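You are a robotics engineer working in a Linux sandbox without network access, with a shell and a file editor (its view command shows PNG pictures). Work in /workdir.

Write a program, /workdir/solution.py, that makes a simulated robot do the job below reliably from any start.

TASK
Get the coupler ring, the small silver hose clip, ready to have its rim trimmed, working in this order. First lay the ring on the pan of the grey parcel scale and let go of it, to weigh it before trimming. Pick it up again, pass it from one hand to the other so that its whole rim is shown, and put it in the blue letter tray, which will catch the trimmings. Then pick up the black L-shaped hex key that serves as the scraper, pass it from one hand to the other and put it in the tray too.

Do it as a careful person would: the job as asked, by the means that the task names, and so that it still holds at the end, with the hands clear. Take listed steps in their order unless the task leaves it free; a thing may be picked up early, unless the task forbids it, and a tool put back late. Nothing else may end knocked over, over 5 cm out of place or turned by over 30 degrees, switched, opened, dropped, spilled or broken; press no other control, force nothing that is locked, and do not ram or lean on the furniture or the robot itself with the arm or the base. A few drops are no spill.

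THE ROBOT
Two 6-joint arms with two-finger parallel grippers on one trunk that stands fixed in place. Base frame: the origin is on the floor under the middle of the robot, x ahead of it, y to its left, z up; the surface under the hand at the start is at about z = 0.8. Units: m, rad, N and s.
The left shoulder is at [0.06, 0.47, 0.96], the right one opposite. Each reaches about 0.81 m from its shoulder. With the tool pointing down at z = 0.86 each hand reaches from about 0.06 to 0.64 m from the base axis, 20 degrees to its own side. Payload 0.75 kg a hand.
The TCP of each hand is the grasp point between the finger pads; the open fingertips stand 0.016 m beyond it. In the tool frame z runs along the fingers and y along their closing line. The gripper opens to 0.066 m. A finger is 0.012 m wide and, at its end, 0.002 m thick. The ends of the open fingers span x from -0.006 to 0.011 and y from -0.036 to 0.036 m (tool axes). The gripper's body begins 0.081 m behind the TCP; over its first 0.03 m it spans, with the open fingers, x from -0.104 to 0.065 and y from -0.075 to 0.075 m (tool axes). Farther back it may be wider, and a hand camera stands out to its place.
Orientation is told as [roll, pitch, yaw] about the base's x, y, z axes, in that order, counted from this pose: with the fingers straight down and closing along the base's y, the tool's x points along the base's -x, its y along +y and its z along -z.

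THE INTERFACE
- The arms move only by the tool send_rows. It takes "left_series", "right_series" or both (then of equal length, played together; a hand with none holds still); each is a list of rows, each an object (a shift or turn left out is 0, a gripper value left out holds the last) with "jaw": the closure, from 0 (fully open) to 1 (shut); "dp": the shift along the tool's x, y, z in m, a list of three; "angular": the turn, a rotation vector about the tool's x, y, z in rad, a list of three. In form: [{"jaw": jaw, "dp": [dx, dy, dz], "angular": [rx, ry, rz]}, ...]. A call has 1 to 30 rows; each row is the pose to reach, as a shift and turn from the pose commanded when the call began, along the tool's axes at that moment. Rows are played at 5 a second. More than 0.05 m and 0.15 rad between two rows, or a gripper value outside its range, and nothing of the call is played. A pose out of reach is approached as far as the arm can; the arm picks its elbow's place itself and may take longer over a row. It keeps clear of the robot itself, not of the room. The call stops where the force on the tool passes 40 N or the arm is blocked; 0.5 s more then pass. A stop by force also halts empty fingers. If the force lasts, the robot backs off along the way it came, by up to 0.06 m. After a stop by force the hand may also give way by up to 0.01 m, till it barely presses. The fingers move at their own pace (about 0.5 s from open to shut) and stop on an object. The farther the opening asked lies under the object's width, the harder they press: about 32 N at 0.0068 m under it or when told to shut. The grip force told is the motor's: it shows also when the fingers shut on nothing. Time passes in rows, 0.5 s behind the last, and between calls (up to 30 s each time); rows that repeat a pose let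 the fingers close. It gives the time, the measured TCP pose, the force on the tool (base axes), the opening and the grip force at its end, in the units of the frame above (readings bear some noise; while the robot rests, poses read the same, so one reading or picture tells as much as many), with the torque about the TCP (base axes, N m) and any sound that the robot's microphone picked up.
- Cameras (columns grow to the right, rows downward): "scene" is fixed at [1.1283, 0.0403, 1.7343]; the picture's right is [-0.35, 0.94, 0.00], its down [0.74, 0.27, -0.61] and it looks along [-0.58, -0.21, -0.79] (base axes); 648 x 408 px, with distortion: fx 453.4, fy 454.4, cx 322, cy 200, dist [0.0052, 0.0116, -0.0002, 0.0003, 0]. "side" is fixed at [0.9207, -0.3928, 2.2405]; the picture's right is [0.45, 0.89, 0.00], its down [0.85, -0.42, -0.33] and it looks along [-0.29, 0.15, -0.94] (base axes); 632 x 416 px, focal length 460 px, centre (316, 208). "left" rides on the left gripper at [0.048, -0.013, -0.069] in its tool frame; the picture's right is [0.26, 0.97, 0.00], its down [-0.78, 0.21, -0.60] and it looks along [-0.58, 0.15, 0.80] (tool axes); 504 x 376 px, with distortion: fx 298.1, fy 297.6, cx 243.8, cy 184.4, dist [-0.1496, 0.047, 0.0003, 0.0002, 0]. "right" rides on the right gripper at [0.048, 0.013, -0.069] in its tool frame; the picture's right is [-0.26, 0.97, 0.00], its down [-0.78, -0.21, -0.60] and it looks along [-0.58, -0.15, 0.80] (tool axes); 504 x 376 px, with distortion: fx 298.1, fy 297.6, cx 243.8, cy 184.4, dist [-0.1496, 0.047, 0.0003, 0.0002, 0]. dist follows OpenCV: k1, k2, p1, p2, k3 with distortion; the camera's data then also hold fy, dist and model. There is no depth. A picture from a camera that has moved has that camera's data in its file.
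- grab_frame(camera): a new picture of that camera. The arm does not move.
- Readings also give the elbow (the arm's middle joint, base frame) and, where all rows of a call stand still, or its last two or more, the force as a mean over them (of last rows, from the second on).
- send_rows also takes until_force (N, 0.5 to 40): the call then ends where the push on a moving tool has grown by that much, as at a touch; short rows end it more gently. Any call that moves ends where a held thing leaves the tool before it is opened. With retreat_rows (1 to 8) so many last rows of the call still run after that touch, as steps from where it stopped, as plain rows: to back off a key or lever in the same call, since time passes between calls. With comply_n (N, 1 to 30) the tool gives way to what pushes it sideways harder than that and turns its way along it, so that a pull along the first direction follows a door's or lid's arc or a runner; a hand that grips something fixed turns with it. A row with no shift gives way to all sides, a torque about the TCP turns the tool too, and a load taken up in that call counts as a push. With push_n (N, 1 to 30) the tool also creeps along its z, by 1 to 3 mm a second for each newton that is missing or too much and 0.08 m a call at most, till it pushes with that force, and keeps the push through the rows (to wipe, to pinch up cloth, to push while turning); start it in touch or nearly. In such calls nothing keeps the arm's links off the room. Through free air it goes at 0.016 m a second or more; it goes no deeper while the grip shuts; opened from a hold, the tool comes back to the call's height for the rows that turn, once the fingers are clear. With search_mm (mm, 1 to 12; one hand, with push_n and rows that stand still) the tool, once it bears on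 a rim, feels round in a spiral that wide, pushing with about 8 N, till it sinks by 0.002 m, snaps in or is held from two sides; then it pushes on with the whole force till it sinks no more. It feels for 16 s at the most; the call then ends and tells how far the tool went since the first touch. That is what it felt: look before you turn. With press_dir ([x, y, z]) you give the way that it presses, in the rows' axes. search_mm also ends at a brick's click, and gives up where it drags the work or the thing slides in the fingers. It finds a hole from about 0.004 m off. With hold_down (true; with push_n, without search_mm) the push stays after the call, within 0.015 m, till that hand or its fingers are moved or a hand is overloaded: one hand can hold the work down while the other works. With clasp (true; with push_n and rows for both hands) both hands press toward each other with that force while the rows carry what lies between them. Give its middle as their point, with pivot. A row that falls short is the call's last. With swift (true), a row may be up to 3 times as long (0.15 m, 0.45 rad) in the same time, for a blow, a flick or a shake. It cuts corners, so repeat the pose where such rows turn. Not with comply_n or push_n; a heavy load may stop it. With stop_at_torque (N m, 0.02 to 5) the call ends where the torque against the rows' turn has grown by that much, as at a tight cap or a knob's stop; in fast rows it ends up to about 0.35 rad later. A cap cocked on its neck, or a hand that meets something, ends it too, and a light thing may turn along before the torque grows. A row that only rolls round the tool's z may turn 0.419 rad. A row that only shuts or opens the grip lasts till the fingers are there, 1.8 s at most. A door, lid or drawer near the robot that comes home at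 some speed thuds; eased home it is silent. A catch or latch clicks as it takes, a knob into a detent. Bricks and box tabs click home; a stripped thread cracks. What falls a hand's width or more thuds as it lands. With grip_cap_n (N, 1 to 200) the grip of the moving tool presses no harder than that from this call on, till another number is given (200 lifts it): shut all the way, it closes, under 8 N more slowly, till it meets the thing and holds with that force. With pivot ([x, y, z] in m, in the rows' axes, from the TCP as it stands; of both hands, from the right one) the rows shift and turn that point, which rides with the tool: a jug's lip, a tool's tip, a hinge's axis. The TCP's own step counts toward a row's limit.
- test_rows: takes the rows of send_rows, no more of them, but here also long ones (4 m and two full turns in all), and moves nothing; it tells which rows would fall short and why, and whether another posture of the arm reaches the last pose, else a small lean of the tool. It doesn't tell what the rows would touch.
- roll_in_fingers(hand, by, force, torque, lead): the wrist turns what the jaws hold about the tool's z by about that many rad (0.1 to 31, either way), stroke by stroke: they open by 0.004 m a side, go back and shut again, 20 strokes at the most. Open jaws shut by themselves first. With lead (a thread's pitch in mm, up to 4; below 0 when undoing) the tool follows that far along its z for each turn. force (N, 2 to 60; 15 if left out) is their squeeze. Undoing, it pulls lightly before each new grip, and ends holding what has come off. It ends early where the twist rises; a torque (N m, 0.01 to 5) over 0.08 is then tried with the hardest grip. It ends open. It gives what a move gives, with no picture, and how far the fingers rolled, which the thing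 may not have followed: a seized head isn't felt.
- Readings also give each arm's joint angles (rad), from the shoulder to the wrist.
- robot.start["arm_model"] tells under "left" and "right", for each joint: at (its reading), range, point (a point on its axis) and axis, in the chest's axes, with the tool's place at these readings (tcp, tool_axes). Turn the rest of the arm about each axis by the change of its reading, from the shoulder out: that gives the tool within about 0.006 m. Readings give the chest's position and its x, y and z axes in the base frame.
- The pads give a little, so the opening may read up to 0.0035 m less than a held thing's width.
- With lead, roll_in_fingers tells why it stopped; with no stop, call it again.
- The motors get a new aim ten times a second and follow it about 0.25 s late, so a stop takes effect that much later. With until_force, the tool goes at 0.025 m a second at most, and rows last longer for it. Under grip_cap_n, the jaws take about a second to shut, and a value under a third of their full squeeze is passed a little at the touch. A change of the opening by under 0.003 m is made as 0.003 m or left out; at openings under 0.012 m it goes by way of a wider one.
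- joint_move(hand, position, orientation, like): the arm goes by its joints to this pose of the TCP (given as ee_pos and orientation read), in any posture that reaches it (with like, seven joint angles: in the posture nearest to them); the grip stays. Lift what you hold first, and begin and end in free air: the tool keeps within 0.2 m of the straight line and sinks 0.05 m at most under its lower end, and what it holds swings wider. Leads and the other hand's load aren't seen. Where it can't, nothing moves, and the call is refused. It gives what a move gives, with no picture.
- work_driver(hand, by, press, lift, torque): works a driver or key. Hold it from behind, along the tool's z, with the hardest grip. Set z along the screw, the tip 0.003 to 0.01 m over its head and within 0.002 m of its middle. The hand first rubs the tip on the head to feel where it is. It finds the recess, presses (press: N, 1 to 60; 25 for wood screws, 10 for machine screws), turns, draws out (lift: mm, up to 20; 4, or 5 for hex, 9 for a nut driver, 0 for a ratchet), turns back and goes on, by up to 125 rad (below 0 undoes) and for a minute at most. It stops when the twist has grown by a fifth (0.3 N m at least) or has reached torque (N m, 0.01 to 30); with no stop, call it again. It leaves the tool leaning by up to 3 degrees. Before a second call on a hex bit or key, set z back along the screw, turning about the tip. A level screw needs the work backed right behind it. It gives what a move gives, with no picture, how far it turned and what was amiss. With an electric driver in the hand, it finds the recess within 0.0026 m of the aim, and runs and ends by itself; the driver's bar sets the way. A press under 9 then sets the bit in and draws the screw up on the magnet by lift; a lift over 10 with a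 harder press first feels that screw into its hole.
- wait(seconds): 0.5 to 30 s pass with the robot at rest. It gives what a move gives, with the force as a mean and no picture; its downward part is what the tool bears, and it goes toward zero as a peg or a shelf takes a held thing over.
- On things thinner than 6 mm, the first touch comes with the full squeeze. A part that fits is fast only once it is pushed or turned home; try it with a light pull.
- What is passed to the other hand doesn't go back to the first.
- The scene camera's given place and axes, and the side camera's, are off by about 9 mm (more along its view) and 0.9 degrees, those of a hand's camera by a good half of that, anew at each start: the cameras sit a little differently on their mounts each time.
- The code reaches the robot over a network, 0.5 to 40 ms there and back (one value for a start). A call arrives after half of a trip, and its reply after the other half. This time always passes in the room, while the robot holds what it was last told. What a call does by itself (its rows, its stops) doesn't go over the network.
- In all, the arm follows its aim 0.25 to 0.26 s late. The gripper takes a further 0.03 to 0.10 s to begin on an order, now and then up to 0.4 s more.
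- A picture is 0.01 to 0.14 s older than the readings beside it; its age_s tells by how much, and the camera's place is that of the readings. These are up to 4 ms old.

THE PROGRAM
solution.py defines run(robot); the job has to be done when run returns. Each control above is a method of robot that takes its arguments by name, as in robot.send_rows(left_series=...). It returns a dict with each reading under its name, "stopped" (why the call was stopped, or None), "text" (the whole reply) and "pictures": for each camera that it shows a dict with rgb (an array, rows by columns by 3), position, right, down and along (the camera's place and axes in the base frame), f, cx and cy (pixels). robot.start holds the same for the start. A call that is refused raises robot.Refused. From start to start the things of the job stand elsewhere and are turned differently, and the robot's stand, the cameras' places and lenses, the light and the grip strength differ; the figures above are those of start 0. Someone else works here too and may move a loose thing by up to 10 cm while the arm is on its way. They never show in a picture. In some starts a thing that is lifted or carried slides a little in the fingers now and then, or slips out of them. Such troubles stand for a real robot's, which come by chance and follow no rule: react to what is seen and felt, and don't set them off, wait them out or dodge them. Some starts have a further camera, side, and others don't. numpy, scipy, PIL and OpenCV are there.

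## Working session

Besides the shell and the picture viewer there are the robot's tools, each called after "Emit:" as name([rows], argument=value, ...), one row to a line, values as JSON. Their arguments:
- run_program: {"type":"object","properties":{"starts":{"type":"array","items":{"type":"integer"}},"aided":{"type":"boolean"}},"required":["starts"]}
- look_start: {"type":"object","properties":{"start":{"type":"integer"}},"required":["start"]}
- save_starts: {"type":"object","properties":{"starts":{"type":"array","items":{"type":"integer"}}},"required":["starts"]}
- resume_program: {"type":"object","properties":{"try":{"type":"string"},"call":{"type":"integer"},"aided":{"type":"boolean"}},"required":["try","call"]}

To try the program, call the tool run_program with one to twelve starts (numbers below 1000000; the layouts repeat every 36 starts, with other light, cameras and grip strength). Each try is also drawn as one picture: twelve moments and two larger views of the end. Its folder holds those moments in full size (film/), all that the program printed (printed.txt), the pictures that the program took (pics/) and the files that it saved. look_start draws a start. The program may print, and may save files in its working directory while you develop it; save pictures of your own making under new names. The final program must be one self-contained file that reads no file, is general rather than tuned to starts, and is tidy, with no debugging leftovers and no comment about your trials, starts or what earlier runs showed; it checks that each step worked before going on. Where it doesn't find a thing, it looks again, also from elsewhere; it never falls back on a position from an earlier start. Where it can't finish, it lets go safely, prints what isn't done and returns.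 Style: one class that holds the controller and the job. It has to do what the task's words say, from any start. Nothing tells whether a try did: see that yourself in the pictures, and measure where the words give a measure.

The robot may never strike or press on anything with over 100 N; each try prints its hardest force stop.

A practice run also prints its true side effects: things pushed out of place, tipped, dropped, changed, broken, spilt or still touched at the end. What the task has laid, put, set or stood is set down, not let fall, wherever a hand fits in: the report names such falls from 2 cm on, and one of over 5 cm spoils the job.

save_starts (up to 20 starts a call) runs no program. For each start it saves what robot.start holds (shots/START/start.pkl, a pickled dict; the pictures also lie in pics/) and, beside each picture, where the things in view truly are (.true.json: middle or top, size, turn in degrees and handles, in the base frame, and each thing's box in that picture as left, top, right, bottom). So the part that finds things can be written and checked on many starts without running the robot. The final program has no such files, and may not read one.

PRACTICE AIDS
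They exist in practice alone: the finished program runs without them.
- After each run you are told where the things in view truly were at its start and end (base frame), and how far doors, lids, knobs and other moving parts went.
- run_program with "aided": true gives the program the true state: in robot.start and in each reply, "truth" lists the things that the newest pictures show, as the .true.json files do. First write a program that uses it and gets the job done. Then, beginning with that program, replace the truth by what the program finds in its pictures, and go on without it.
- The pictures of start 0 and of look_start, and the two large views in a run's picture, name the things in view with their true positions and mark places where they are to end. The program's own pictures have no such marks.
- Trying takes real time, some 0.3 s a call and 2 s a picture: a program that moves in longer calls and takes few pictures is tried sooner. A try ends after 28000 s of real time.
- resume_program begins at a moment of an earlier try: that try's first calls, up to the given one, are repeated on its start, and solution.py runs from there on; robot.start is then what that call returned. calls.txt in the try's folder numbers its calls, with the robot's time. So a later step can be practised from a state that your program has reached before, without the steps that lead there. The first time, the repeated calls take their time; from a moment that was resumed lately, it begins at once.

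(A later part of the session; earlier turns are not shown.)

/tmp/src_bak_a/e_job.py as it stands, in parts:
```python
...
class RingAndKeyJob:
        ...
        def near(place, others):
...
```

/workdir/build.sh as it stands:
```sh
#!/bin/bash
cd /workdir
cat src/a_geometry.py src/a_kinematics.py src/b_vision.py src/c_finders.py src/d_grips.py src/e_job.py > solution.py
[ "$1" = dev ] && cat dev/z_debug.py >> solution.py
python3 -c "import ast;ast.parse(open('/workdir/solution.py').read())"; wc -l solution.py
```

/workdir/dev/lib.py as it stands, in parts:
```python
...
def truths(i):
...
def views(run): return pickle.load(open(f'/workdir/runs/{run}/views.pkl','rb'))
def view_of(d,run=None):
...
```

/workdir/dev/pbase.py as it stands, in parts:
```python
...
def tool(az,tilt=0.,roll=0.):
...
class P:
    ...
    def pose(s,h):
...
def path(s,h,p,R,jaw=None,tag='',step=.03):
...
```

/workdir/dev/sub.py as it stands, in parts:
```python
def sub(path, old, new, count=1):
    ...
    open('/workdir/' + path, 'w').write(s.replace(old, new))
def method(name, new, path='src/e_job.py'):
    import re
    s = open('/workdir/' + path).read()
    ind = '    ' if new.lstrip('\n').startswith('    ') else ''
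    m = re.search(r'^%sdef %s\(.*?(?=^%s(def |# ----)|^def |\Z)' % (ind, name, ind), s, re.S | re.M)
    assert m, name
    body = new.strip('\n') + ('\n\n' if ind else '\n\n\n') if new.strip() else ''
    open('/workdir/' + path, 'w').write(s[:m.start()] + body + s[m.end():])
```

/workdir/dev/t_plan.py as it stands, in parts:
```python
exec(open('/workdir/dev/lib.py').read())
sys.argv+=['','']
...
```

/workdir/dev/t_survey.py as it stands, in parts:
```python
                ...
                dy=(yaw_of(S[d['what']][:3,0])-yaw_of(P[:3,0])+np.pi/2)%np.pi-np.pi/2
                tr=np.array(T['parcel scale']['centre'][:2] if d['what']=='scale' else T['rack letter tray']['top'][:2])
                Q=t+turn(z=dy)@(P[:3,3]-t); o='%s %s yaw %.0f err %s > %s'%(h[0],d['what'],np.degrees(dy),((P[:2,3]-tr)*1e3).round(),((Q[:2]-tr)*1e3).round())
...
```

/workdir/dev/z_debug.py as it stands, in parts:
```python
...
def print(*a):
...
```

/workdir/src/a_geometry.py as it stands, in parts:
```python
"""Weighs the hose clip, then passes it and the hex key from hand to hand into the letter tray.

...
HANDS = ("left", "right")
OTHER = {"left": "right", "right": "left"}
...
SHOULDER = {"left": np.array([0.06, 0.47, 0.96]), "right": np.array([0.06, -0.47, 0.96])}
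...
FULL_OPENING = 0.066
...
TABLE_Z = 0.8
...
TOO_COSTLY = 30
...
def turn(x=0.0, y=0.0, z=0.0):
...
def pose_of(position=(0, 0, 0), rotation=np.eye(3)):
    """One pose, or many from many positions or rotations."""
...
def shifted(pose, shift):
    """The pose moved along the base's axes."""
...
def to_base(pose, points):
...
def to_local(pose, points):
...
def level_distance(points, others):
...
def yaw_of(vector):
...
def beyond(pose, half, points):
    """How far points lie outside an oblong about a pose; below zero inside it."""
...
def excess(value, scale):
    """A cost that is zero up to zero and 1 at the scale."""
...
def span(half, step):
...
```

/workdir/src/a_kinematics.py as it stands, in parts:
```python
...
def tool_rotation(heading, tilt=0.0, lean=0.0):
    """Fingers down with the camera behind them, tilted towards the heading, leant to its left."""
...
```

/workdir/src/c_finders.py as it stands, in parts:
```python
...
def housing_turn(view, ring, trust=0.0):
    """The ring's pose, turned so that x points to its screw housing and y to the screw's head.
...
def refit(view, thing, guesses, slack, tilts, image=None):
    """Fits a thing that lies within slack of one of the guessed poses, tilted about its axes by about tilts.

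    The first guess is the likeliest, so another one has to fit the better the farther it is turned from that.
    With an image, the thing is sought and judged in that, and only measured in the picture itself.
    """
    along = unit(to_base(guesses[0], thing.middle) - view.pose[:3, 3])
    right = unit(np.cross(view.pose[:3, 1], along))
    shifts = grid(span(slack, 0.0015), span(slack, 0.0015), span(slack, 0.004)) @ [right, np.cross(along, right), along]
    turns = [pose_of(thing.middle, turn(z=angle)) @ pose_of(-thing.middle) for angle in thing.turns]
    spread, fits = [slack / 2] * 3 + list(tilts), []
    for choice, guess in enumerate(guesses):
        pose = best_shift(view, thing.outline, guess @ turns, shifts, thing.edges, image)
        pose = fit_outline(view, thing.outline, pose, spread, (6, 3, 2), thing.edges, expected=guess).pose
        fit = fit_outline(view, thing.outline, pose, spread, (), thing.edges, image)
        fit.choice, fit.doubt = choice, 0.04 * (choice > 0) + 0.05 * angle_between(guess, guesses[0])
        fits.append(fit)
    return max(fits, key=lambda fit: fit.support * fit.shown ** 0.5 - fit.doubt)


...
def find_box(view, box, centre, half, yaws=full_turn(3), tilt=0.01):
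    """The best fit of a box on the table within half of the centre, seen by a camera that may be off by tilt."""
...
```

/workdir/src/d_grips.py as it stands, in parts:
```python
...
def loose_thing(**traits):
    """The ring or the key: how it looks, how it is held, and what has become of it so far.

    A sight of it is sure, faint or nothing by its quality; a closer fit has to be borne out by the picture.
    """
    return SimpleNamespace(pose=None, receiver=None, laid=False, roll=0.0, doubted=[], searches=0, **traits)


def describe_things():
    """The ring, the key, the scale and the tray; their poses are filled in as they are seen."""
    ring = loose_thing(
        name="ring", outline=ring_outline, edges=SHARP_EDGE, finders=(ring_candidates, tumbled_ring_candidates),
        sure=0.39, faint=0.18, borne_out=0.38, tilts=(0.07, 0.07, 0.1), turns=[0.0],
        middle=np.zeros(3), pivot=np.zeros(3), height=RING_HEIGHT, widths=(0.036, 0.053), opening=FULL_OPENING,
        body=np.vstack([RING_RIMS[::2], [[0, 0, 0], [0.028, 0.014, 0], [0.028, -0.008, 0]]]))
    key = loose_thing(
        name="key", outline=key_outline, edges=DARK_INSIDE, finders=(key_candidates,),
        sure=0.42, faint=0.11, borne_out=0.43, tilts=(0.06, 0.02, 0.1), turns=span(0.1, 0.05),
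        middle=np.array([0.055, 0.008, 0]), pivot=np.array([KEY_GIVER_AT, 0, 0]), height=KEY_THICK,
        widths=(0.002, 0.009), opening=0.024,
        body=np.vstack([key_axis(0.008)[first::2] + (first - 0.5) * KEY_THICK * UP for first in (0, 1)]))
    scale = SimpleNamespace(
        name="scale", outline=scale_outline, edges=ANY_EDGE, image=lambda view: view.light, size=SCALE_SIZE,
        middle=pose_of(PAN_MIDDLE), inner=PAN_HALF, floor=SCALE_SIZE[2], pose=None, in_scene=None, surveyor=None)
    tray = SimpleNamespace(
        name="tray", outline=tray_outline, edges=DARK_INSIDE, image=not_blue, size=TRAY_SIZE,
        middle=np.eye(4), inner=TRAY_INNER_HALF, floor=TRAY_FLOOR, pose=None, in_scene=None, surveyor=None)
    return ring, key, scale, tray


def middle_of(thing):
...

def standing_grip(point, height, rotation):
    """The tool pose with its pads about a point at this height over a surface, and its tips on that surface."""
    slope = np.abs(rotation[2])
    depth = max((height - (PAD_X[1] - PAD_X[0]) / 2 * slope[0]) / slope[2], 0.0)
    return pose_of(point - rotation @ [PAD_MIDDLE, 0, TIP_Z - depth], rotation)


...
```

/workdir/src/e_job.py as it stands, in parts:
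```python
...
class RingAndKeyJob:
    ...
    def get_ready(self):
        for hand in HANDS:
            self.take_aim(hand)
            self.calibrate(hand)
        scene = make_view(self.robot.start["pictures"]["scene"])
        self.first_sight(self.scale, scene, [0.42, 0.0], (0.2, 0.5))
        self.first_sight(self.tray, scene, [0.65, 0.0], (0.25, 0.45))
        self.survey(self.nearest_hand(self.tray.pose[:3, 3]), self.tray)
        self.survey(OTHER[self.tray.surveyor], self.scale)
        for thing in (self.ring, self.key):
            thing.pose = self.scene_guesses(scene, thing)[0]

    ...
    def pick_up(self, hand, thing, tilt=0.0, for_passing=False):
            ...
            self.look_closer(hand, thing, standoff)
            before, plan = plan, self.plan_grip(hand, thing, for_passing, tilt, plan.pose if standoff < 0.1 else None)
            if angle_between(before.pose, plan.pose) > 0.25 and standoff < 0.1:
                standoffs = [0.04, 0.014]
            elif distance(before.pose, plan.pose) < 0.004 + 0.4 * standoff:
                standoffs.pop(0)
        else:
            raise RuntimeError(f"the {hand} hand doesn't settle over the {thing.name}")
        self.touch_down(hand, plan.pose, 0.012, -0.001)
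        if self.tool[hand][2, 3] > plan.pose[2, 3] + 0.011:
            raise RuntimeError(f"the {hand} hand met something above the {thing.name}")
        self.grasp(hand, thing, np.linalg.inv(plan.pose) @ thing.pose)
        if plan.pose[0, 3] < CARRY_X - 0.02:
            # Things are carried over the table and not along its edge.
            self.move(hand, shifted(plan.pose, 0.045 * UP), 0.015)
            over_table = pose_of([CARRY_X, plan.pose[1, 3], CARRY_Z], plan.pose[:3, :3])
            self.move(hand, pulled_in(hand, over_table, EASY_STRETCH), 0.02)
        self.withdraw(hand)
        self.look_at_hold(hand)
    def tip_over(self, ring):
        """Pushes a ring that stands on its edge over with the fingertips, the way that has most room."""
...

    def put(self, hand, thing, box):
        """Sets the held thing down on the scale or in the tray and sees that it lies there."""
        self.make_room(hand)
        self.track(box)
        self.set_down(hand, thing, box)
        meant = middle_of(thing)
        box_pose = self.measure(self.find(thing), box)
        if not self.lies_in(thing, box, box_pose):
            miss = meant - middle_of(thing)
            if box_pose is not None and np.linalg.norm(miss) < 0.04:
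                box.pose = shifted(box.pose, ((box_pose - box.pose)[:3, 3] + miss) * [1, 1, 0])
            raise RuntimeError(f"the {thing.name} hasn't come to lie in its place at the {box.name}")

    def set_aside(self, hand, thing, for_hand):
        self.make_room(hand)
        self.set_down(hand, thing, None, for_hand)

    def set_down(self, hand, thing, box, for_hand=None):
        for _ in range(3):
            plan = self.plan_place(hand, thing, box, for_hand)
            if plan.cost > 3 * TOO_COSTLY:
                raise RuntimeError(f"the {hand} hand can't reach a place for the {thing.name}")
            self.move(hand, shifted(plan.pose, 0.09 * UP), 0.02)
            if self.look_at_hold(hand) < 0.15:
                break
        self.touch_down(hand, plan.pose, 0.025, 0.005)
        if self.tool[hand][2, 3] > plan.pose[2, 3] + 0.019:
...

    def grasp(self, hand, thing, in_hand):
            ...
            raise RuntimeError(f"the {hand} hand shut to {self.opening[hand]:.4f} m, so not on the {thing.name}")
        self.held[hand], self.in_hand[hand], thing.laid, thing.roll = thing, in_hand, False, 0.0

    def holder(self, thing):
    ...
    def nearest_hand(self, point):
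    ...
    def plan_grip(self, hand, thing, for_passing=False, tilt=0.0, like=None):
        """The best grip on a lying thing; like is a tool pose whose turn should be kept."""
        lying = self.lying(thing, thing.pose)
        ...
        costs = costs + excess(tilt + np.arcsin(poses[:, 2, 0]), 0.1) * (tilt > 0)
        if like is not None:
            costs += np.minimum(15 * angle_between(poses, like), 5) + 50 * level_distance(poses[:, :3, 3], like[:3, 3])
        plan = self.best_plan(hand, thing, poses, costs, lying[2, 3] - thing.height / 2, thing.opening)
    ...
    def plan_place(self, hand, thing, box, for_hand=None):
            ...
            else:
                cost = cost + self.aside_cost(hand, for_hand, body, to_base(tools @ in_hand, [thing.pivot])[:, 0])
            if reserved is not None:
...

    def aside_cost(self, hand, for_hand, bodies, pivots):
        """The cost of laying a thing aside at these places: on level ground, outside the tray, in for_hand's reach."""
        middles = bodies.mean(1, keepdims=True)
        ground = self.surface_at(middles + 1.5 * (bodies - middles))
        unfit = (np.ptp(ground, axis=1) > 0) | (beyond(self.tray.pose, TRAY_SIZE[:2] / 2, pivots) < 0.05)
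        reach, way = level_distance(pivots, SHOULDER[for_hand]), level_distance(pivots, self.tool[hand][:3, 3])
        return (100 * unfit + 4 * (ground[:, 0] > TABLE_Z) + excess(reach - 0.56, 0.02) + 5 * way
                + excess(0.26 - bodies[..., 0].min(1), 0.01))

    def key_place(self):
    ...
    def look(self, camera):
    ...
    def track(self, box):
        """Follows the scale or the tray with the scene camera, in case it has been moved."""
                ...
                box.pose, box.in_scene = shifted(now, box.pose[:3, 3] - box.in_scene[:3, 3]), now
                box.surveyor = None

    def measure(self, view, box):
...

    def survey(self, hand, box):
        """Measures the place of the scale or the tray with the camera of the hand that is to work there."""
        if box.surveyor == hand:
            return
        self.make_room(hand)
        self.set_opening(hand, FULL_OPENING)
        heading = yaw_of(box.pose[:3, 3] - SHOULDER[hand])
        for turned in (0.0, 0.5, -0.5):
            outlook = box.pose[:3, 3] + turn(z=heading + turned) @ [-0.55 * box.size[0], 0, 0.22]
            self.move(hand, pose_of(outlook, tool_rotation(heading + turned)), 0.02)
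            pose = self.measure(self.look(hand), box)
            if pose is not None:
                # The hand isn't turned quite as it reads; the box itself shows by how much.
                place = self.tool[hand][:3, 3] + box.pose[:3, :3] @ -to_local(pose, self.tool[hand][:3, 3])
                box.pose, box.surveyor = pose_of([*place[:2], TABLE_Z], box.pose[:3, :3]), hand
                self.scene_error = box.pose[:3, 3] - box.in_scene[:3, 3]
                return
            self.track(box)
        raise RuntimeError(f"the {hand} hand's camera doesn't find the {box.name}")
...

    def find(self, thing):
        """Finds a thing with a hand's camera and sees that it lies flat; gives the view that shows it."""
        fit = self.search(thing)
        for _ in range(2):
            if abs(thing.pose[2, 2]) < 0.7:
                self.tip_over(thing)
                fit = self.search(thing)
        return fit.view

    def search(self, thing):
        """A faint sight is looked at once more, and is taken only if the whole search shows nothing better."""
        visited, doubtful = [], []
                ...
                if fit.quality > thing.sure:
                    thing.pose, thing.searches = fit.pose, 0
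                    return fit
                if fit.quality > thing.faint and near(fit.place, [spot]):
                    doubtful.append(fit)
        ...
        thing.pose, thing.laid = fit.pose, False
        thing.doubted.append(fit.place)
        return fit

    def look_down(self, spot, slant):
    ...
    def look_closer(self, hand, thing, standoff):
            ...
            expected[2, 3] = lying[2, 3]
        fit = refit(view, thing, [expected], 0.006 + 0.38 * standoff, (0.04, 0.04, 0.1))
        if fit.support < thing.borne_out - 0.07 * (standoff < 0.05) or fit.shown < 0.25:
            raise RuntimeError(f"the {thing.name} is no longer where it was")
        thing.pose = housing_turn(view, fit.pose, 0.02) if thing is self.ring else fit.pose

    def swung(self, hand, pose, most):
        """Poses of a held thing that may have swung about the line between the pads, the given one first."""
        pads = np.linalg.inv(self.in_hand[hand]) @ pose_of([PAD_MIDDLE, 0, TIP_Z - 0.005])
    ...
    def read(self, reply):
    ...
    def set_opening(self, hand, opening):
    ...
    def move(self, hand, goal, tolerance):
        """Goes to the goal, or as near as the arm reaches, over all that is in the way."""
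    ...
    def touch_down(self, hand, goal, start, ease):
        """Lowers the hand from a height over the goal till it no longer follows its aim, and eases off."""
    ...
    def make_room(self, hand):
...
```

```bash
cd /workdir; cat > /tmp/ed.py <<'E'
import sys; sys.path.insert(0,'/workdir/dev')
from sub import *
J='src/e_job.py'
sub('src/d_grips.py','surveyor=None)','surveys={})',2)
sub('src/d_grips.py','''    return SimpleNamespace(pose=None, receiver=None, laid=False, roll=0.0, doubted=[], searches=0, **traits)''',
'''    return SimpleNamespace(pose=None, receiver=None, laid=False, roll=0.0, doubted=[], searches=0, missed=[], **traits)''')
sub('src/d_grips.py','tilts=(0.07, 0.07, 0.1), turns=[0.0],','tilts=(0.07, 0.07, 0.1), turns=[0.0], pitches=[0.0],')
sub('src/d_grips.py','tilts=(0.06, 0.02, 0.1), turns=span(0.1, 0.05),','tilts=(0.06, 0.02, 0.1), turns=span(0.1, 0.05), pitches=[0, -0.09, 0.09],')
sub('src/d_grips.py','''def standing_grip(''','''def turned_about_middle(thing, **angles):
    return pose_of(thing.middle, turn(**angles)) @ pose_of(-thing.middle)


def standing_grip(''')
sub('src/c_finders.py','turns = [pose_of(thing.middle, turn(z=angle)) @ pose_of(-thing.middle) for angle in thing.turns]','turns = [turned_about_middle(thing, z=angle) for angle in thing.turns]')
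sub(J,'''        self.survey(self.nearest_hand(self.tray.pose[:3, 3]), self.tray)
        self.survey(OTHER[self.tray.surveyor], self.scale)
''','''        nearest = min(HANDS, key=lambda hand: np.linalg.norm(self.tray.pose[:3, 3] - SHOULDER[hand]))
        self.survey(nearest, self.tray)
        self.survey(OTHER[nearest], self.scale)
''')
method('nearest_hand','')
sub(J,'''        self.touch_down(hand, plan.pose, 0.012, -0.001)
        if self.tool[hand][2, 3] > plan.pose[2, 3] + 0.011:
''','''        thing.missed.append(np.linalg.inv(thing.pose) @ plan.pose)
        self.touch_down(hand, plan.pose, 0.012, -0.001)
        if self.tool[hand][2, 3] > plan.pose[2, 3] + thing.height + 0.006:
''')
sub(J,'''        self.held[hand], self.in_hand[hand], thing.laid, thing.roll = thing, in_hand, False, 0.0
''','''        self.held[hand], self.in_hand[hand] = thing, in_hand
        thing.laid, thing.roll, thing.missed = False, 0.0, []
''')
method('put','''
    def put(self, hand, thing, box):
        """Sets the held thing down on the scale or in the tray and sees that it lies there."""
        self.make_room(hand)
        self.track(box)
        self.set_down(hand, thing, box)
        meant = middle_of(thing)
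        self.find(thing)
        surveyed = box.surveys.get(hand, box.pose)
        thing.pose, box.pose = shifted(thing.pose, (surveyed - box.pose)[:3, 3]), surveyed
        if not self.lies_in(thing, box):
            miss = (meant - middle_of(thing)) * [1, 1, 0]
            if np.linalg.norm(miss) < 0.04:
                box.surveys[hand] = shifted(surveyed, miss)
            raise RuntimeError(f"the {thing.name} hasn't come to lie in its place at the {box.name}")
''')
sub(J,'''    def set_down(self, hand, thing, box, for_hand=None):
        for _ in range(3):''','''    def set_down(self, hand, thing, box, for_hand=None):
        for each in (self.scale, self.tray):
            each.pose = each.surveys.get(hand, each.pose)
        for _ in range(3):''')
method('lies_in','''
    def lies_in(self, thing, box):
        return beyond(box.pose @ box.middle, box.inner, middle_of(thing)) < -0.015
''')
sub(J,'''        if like is not None:
            costs += np.minimum(15''','''        for missed in (lying @ grip for grip in thing.missed):
            same_way = np.abs(poses[:, :3, 1] @ missed[:3, 1]) > 0.9
            costs += 0.4 * TOO_COSTLY * same_way * (level_distance(poses[:, :3, 3], missed[:3, 3]) < 0.015)
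        if like is not None:
            costs += np.minimum(15''')
sub(J,'''"""The best grip on a lying thing; like is a tool pose whose turn should be kept."""''','''"""The best grip on a lying thing, shunning grips that have missed it; like is a tool pose to keep near."""''')
method('aside_cost','''
    def aside_cost(self, hand, for_hand, bodies, pivots):
        """The cost of laying a thing aside at these places: well off the boxes' edges and in for_hand's reach."""
        by_scale, by_tray = (beyond(box.pose, box.size[:2] / 2, bodies) for box in (self.scale, self.tray))
        margin = np.minimum(np.maximum(by_scale.min(1), -by_scale.max(1)), by_tray.min(1))
        reach, way = level_distance(pivots, SHOULDER[for_hand]), level_distance(pivots, self.tool[hand][:3, 3])
        return (excess(0.05 - margin, 0.008) + 100 * (margin < 0.01) + 4 * (by_scale.max(1) < 0) + 5 * way
                + excess(reach - 0.56, 0.02) + excess(0.26 - bodies[..., 0].min(1), 0.01))
''')
sub(J,'''                box.surveyor = None
''','''                box.surveys.clear()
''')
method('measure','''
    def measure(self, view, box, point):
        """Places the scale or the tray by a hand camera's view, and tells whether that shows it clearly.

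        The hand isn't turned quite as it reads, so the box keeps its known turn and is put right about a point.
        """
        fit = find_box(view, box, box.pose[:2, 3], (0.085, 0.085), yaw_of(box.pose[:3, 0]) + span(0.12, 0.04), 0.04)
        clear = fit.support > 0.55 and fit.shown > 0.3
        if clear:
            place = point - box.pose[:3, :3] @ to_local(fit.pose, point)
            box.pose = pose_of([*place[:2], TABLE_Z], box.pose[:3, :3])
        return clear

    def measure_around(self, view, thing):
        """Each hand reads places a little differently, so a box by the thing is placed from the view that shows it."""
        for box in (self.scale, self.tray):
            if beyond(box.pose, box.size[:2] / 2, to_base(thing.pose, thing.body)).min() < 0.06:
                self.measure(view, box, middle_of(thing))
''')
method('survey','''
    def survey(self, hand, box):
        """Measures the place of the scale or the tray with the camera of the hand that is to work there."""
        if hand in box.surveys:
            return
        self.make_room(hand)
        self.set_opening(hand, FULL_OPENING)
        heading = yaw_of(box.pose[:3, 3] - SHOULDER[hand])
        for turned in (0.0, 0.5, -0.5):
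            outlook = box.pose[:3, 3] + turn(z=heading + turned) @ [-0.55 * box.size[0], 0, 0.22]
            self.move(hand, pose_of(outlook, tool_rotation(heading + turned)), 0.02)
            view = self.look(hand)
            if self.measure(view, box, self.tool[hand][:3, 3]):
                box.surveys[hand], self.scene_error = box.pose, box.pose[:3, 3] - box.in_scene[:3, 3]
                return
            self.track(box)
        raise RuntimeError(f"the {hand} hand's camera doesn't find the {box.name}")
''')
method('find','''
    def find(self, thing):
        """Finds a thing with a hand's camera and sees that it lies flat."""
        self.measure_around(self.search(thing), thing)
        for _ in range(2):
            if abs(thing.pose[2, 2]) < 0.7:
                self.tip_over(thing)
                self.measure_around(self.search(thing), thing)
''')
sub(J,'''        """A faint sight is looked at once more, and is taken only if the whole search shows nothing better."""''',
'''        """Looks till a view shows the thing, and gives that view.

        A faint sight is looked at once more, and is taken only if the whole search shows nothing better.
        """''')
sub(J,'''                    thing.pose, thing.searches = fit.pose, 0
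                    return fit
''','''                    thing.pose, thing.searches = fit.pose, 0
                    return fit.view
''')
sub(J,'''        thing.doubted.append(fit.place)
        return fit
''','''        thing.doubted.append(fit.place)
        return fit.view
''')
sub(J,'''        fit = refit(view, thing, [expected], 0.006 + 0.38 * standoff, (0.04, 0.04, 0.1))
''','''        guesses = [expected @ turned_about_middle(thing, y=pitch) for pitch in thing.pitches]
        fit = refit(view, thing, guesses, 0.006 + 0.38 * standoff, (0.04, 0.04, 0.1))
''')
sub(J,'''        thing.pose = housing_turn(view, fit.pose, 0.02) if thing is self.ring else fit.pose
''','''        thing.pose = housing_turn(view, fit.pose, 0.02) if thing is self.ring else fit.pose
        if standoff > 0.05:
            self.measure_around(view, thing)
''')
E
python3 /tmp/ed.py && ./build.sh dev && python3 dev/names.py; awk 'length>120' src/*.py; cat dev/t_plan.py; cat > dev/t_around.py <<'E'
from lib import *
ring,key,scale,tray=describe_things()
for run in sorted(glob.glob('runs/'+sys.argv[1])):
    run=run.split('/')[1]; T=truths(int(run.split('start')[1])%36)
    t=T['parcel scale']; S=pose_of(t['centre'][:2]+[.8],turn(z=np.radians(t['yaw']+90)))
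    t=T['rack letter tray']; Tr=pose_of(t['top'][:2]+[.8],turn(z=np.radians(t['yaw']+90)))
    for d in views(run):
        if not(d['kind']=='sight' and d['support']>.5 or d['kind']=='refit' and abs(d['slack']-.044)<1e-6): continue
        th=key if d['what']=='key' else ring; v=view_of(d,run); m=to_base(d['fit'],th.middle)
        tt={t['name']:t for t in d['truth'] or []}
        for box,P in ((scale,S),(tray,Tr)):
            b=beyond(P,box.size[:2]/2,to_base(d['fit'],th.body)).min()
            if b<.06:
                f=find_box(v,box,P[:2,3],(.085,.085),yaw_of(P[:3,0])+span(.12,.04),.04)
                place=m-P[:3,:3]@to_local(f.pose,m); tr=tt.get('hex key' if th is key else 'hose clip')
                rel=(place-m)[:2]-(P[:2,3]-tr['centre'][:2]) if tr else np.full(2,np.nan)
                print(run[4:],d['n'],d['kind'],th.name,box.name,'b %.3f sup %.2f shown %.2f'%(b,f.support,f.shown),'OK' if f.support>.55 and f.shown>.3 else '--',(rel*1e3).round(0))
E
time python3 dev/t_around.py '017_start[456][039]'
```

```text
exec(open('/workdir/dev/lib.py').read())
sys.argv+=['','']
exec('def tpose'+open('/workdir/dev/t_find.py').read().split("def tpose")[1].split("ims=[]")[0])
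def job(i):
    s=start(i);J=RingAndKeyJob(SimpleNamespace(start=s));T=truths(i)
    for n in('ring','key','scale','tray'): getattr(J,n).pose=tpose(n,T)
    J.key.pose[2,3]=.8025
    if J.scale.pose[0,0]<0: J.scale.pose=J.scale.pose@pose_of(rotation=turn(z=np.pi))
    return J
if __name__=='__main__':
  for i in map(int,sys.argv[1:-2]) if sys.argv[1] else range(36):
    J=job(i);t=time.time()
    f=lambda p:'%.0f/%.0f'%(min(p.cost,999),np.degrees(np.arccos(-p.pose[2,2])))
    P={n:[fn(h) for h in HANDS] for n,fn in dict(ring=lambda h:J.plan_grip(h,J.ring),pan=lambda h:J.plan_place(h,J.ring,J.scale),key=lambda h:J.plan_grip(h,J.key,True),trayR=lambda h:J.plan_place(h,J.ring,J.tray)).items()}
    r=HANDS[np.argmin([p.cost for p in P['trayR']])];g=OTHER[r]
    out='%d R=%s '%(i,r[0])+' '.join('%s %s'%(n,'|'.join(f(p) for p in ps)) for n,ps in P.items())
    pan=P['pan'][HANDS.index(g)]
    if pan.cost<100:
        J2=job(i);J2.ring.pose=J.lying(J.ring,pan.pose@J.likely_hold(J.ring,pan.tilt));out+=' repick '+f(J2.plan_grip(g,J2.ring))
    p=P['trayR'][HANDS.index(r)];J.held[r]=J.ring;J.in_hand[r]=J.likely_hold(J.ring,np.clip(p.tilt,.2,.4));p=J.plan_place(r,J.ring,J.tray);out+=' ringT '+f(p);J.ring.pose=J.lying(J.ring,p.pose@J.in_hand[r])
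    J.held[r]=J.key;J.in_hand[r]=J.likely_hold(J.key,np.clip(p.tilt,.2,.4));out+=' trayK '+f(J.plan_place(r,J.key,J.tray))
    print(out,'%.1fs'%(time.time()-t))
start43 57 refit ring scale b -0.081 sup 0.85 shown 0.51 OK [-1.  7.]
start43 74 refit ring scale b -0.081 sup 0.71 shown 0.56 OK [-1.  3.]
start43 123 sight ring tray b -0.086 sup 0.89 shown 0.35 OK [-1.  4.]
start43 125 sight key scale b 0.042 sup 0.82 shown 0.66 OK [6. 4.]
start43 130 refit key scale b 0.050 sup 0.87 shown 0.74 OK [11.  2.]
start43 166 sight key scale b 0.009 sup 0.80 shown 0.46 OK [ 4. 10.]
start43 168 refit key scale b 0.009 sup 0.73 shown 0.47 OK [ 7. 12.]
start43 188 sight key scale b 0.011 sup 0.82 shown 0.54 OK [9. 9.]
start43 190 refit key scale b 0.009 sup 0.85 shown 0.41 OK [4. 5.]
start43 210 sight key scale b 0.014 sup 0.84 shown 0.56 OK [8. 8.]
start43 212 refit key scale b 0.009 sup 0.76 shown 0.49 OK [ 8. 13.]
start43 233 sight key scale b 0.014 sup 0.86 shown 0.57 OK [8. 8.]
start43 235 refit key scale b 0.009 sup 0.77 shown 0.49 OK [ 7. 14.]
start43 254 sight key scale b 0.011 sup 0.83 shown 0.56 OK [ 2. 13.]
start43 256 refit key scale b 0.009 sup 0.83 shown 0.41 OK [3. 5.]
start43 278 sight key scale b 0.011 sup 0.86 shown 0.54 OK [9. 9.]
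start43 280 refit key scale b 0.009 sup 0.77 shown 0.39 OK [ 7. 13.]
start43 300 sight key scale b 0.014 sup 0.76 shown 0.54 OK [ 9. 15.]
start43 302 refit key scale b 0.009 sup 0.77 shown 0.45 OK [ 8. 12.]
start43 325 sight key scale b 0.011 sup 0.79 shown 0.54 OK [ 9. 15.]
start43 328 refit key scale b 0.009 sup 0.85 shown 0.40 OK [3. 5.]
start43 346 sight key scale b 0.001 sup 0.79 shown 0.54 OK [ 7. 20.]
start43 348 refit key scale b 0.000 sup 0.78 shown 0.47 OK [-0.  4.]
start43 366 sight key scale b 0.002 sup 0.81 shown 0.59 OK [-0. 13.]
start43 368 refit key scale b 0.001 sup 0.86 shown 0.46 OK [0. 9.]
start43 384 sight key scale b 0.002 sup 0.75 shown 0.57 OK [ 6. 16.]
start43 386 refit key scale b 0.001 sup 0.85 shown 0.41 OK [1. 6.]
start43 405 sight key scale b 0.002 sup 0.80 shown 0.62 OK [ 3. 23.]
start43 407 refit key scale b 0.001 sup 0.67 shown 0.44 OK [16. 22.]
start49 53 sight ring scale b -0.083 sup 0.65 shown 0.60 OK [-7. -0.]
start49 55 sight ring scale b -0.083 sup 0.64 shown 0.59 OK [-6.  0.]
start49 57 refit ring scale b -0.084 sup 0.65 shown 0.54 OK [-8.  0.]
start49 139 sight ring tray b -0.101 sup 0.95 shown 0.28 -- [-15.   3.]
start49 141 sight key scale b 0.029 sup 0.77 shown 0.62 OK [-9. -5.]
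start49 146 refit key scale b 0.024 sup 0.62 shown 0.35 OK [-55.  46.]
start49 237 sight key tray b -0.074 sup 0.93 shown 0.36 OK [ 1. -7.]
start49 239 sight ring tray b -0.091 sup 0.93 shown 0.38 OK [-8.  0.]
start49 241 sight key tray b -0.075 sup 0.92 shown 0.38 OK [ 0. -8.]
start50 51 sight ring scale b -0.083 sup 0.72 shown 0.59 OK [-4.  1.]
start50 53 sight ring scale b -0.083 sup 0.74 shown 0.59 OK [-3.  2.]
start50 56 refit ring scale b -0.083 sup 0.76 shown 0.50 OK [-6.  1.]
start50 108 sight ring tray b -0.099 sup 0.89 shown 0.36 OK [-5.  4.]
start50 110 sight key scale b 0.038 sup 0.88 shown 0.34 OK [ 7. -3.]
start50 113 refit key scale b 0.038 sup 0.91 shown 0.74 OK [  2. -16.]
start50 147 sight key scale b 0.028 sup 0.71 shown 0.71 OK [ 3. 15.]
start50 150 refit key scale b 0.036 sup 0.46 shown 0.19 -- [26. 69.]
start50 202 sight key tray b -0.073 sup 0.88 shown 0.34 OK [-9. -0.]
start50 204 sight ring tray b -0.099 sup 0.89 shown 0.34 OK [-4.  5.]
start50 206 sight key tray b -0.073 sup 0.88 shown 0.34 OK [-10.  -0.]
start59 55 sight ring scale b -0.079 sup 0.57 shown 0.71 OK [-15.   2.]
start59 58 sight ring scale b -0.078 sup 0.69 shown 0.79 OK [-0.  2.]
start59 61 refit ring scale b -0.082 sup 0.68 shown 0.53 OK [-4.  8.]
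start59 105 sight ring tray b -0.082 sup 0.90 shown 0.26 -- [ 2. -6.]
start59 107 sight key scale b 0.033 sup 0.84 shown 0.76 OK [ 8. -1.]
start59 109 refit key scale b 0.042 sup 0.79 shown 0.72 OK [ 6. -9.]
start59 109 refit key tray b 0.049 sup 0.21 shown 0.11 -- [-94. -68.]
start59 116 sight key scale b -0.013 sup 0.74 shown 0.80 OK [ 29. 170.]
start59 120 sight key tray b 0.040 sup 0.95 shown 0.23 -- [ 4. -6.]
start59 122 sight key tray b 0.040 sup 0.78 shown 0.23 -- [  9. -10.]
start59 124 refit key tray b 0.035 sup 0.46 shown 0.11 -- [18. 11.]
start59 161 sight key scale b -0.083 sup 0.65 shown 0.55 OK [ 0. 10.]
start59 164 refit key scale b -0.085 sup 0.70 shown 0.75 OK [-4. 10.]
start59 187 sight key scale b -0.085 sup 0.71 shown 0.76 OK [-4.  9.]
start59 189 refit key scale b -0.085 sup 0.72 shown 0.76 OK [-14.  13.]
start59 210 sight key scale b -0.085 sup 0.68 shown 0.76 OK [-5. 10.]
start59 212 refit key scale b -0.085 sup 0.69 shown 0.75 OK [-14.  13.]
start59 264 sight key tray b -0.086 sup 0.87 shown 0.26 -- [ -4. -14.]
start59 266 sight ring tray b -0.088 sup 0.88 shown 0.19 -- [  3. -11.]
start59 268 sight key tray b -0.087 sup 0.90 shown 0.25 -- [ -3. -14.]
start60 49 sight ring scale b -0.078 sup 0.72 shown 0.75 OK [-7. -8.]
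start60 53 sight ring scale b -0.080 sup 0.82 shown 0.64 OK [-3. -1.]
start60 56 refit ring scale b -0.080 sup 0.90 shown 0.56 OK [-6. -2.]
start60 76 sight ring scale b -0.063 sup 0.70 shown 0.50 OK [-5.  1.]
start60 78 refit ring scale b -0.063 sup 0.74 shown 0.42 OK [-4.  0.]
start60 130 sight ring tray b -0.108 sup 0.84 shown 0.35 OK [-13.  -3.]
start60 174 sight key scale b -0.005 sup 0.86 shown 0.78 OK [ -0. -23.]
start60 177 refit key scale b 0.000 sup 0.53 shown 0.19 -- [ -4. -16.]
start60 196 sight key scale b -0.006 sup 0.90 shown 0.74 OK [ -5. -28.]
start60 198 refit key scale b -0.001 sup 0.77 shown 0.17 -- [ -9. -26.]
start60 216 sight key scale b -0.006 sup 0.90 shown 0.74 OK [ -6. -30.]
start60 218 refit key scale b -0.000 sup 0.72 shown 0.17 -- [ -4. -26.]
start60 275 sight key tray b -0.066 sup 0.83 shown 0.31 OK [-6. -4.]
start60 277 sight ring tray b -0.094 sup 0.87 shown 0.38 OK [-4. -1.]
start60 279 sight key tray b -0.064 sup 0.89 shown 0.34 OK [-5. -5.]Traceback (most recent call last):
  File "/tmp/ed.py", line 21, in <module>
    method('nearest_hand','')
    ~~~~~~^^^^^^^^^^^^^^^^^^^
  File "/workdir/dev/sub.py", line 11, in method
    assert m, name
           ^
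AssertionError: nearest_hand

real	0m14.899s
user	0m14.244s
sys	0m0.768s
```

```bash
cd /workdir; cp /tmp/src_bak_017/*.py src/; python3 - <<'E'
s=open('/tmp/ed.py').read()
s=s.replace("method('nearest_hand','')","""sub(J,'''    def nearest_hand(self, point):
        return min(HANDS, key=lambda hand: np.linalg.norm(point - SHOULDER[hand]))

''','')""")
s=s.replace("clear = fit.support > 0.55 and fit.shown > 0.3","clear = fit.support * fit.shown ** 0.5 > 0.42 and fit.shown > 0.3")
open('/tmp/ed.py','w').write(s)
E
python3 /tmp/ed.py && ./build.sh dev && python3 dev/names.py; awk 'length>120' src/*.py; grep -h -A1 "survey" runs/01[567]_start*/dbg.txt | grep "box .* sup" | awk '{print $3, $5*sqrt($7)}' | sort -k2 -n | head -5; (python3 dev/mock.py 13 > /tmp/m13.txt 2>&1 &) ; python3 dev/mock.py 7; sleep 20; cat /tmp/m13.txt; grep -A1 "set_aside" /tmp/mock7/dbg.txt /tmp/mock13/dbg.txt
```

```text
1660 solution.py
undefined set()
no such attr set() unused methods set()
unused set()
long lines 12
tray 0.425196
tray 0.514393
scale 0.5886
tray 0.593055
tray 0.61701
7 calls 207 ['ring laid by left on 0.818', 'ring passed', 'ring laid by left on 0.804', 'key laid by right on 0.800', 'key passed', 'key laid by left on 0.804']
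13 calls 254 ['ring laid by right on 0.818', 'ring laid by right on 0.800', 'ring passed', 'ring laid by right on 0.804', 'key laid by left on 0.800', 'key passed', 'key laid by right on 0.804']
/tmp/mock7/dbg.txt:[127] t127 set_aside right key right
/tmp/mock7/dbg.txt-  place cost 1.4 tilt 0 at [ 0.553 -0.173  0.825]
--
/tmp/mock13/dbg.txt:[73] t72 set_aside right ring left
/tmp/mock13/dbg.txt-  place cost 1.5 tilt -4 at [ 0.328 -0.022  0.817]
--
/tmp/mock13/dbg.txt:[170] t170 set_aside left key left
/tmp/mock13/dbg.txt-  place cost 0.5 tilt -8 at [ 0.275 -0.031  0.818]
```

```bash
cd /workdir; cat > /tmp/o.py <<'E'
import sys; sys.path.insert(0,'/workdir/dev')
from lib import *
S={}
for i in range(36):
    try: T=truths(i)
    except Exception: continue
    for n,t in T.items():
        c=t.get('centre') or t.get('top')
        if c: S.setdefault(n,[]).append(c)
for n,c in S.items():
    c=np.array(c); print(n,len(c),c.min(0).round(2),c.max(0).round(2))
E
python3 /tmp/o.py; python3 dev/mont.py v/a.png 3 0.8 shots/{7,13,14,20,23,24}/pics/*_scene.png
```

```text
hose clip 36 [ 0.22 -0.07  0.81] [0.45 0.36 0.81]
parcel scale pan 36 [ 0.34 -0.32  0.82] [0.39 0.05 0.82]
rack letter tray 36 [ 0.61 -0.23  0.8 ] [0.75 0.18 0.8 ]
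hex key 36 [ 0.22 -0.15  0.79] [0.45 0.29 0.8 ]
parcel scale tare button 36 [ 0.24 -0.38  0.82] [ 0.29 -0.    0.82]
parcel scale 36 [ 0.32 -0.32  0.81] [0.38 0.05 0.81]
letter tray 14 [ 0.61 -0.23  0.83] [0.71 0.16 0.83]
```

View /workdir/v/a.png

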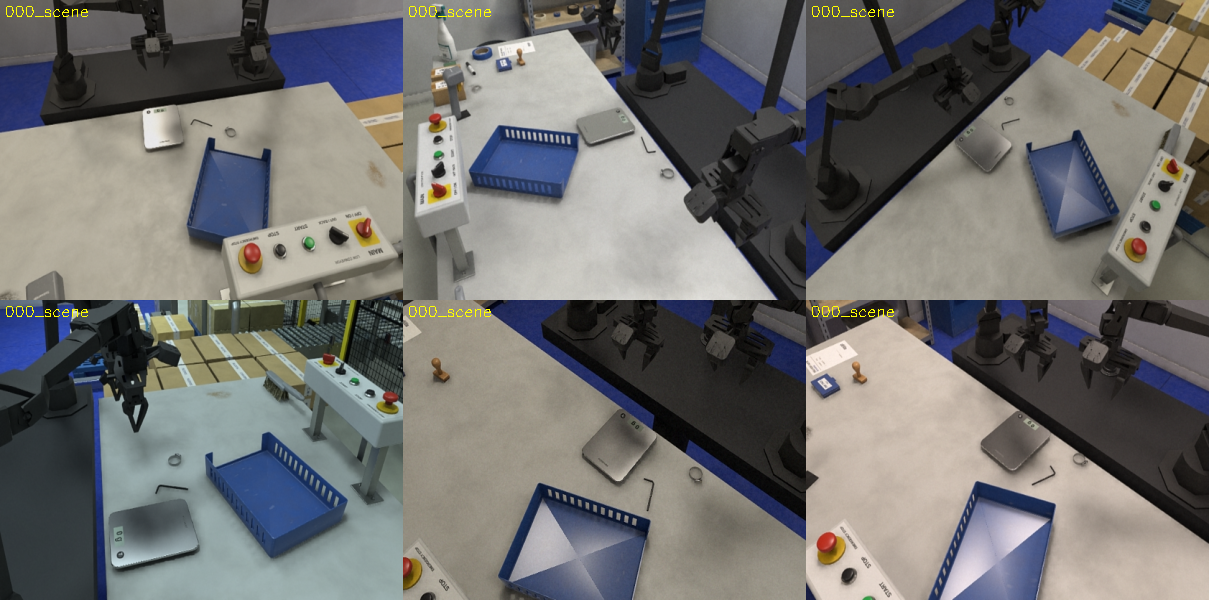

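```bash
cd /workdir; ./build.sh dev && python3 dev/names.py && python3 dev/mock.py 3 2
```

```text
1660 solution.py
undefined set()
no such attr set() unused methods set()
unused set()
long lines 12
77 Trouble in passing the ring and putting it in the tray: the ring slipped out of the left hand
3 calls 212 ['ring laid by left on 0.818', 'ring fell by left on 0.818', 'ring passed', 'ring laid by right on 0.804', 'key passed', 'key laid by right on 0.804']
```

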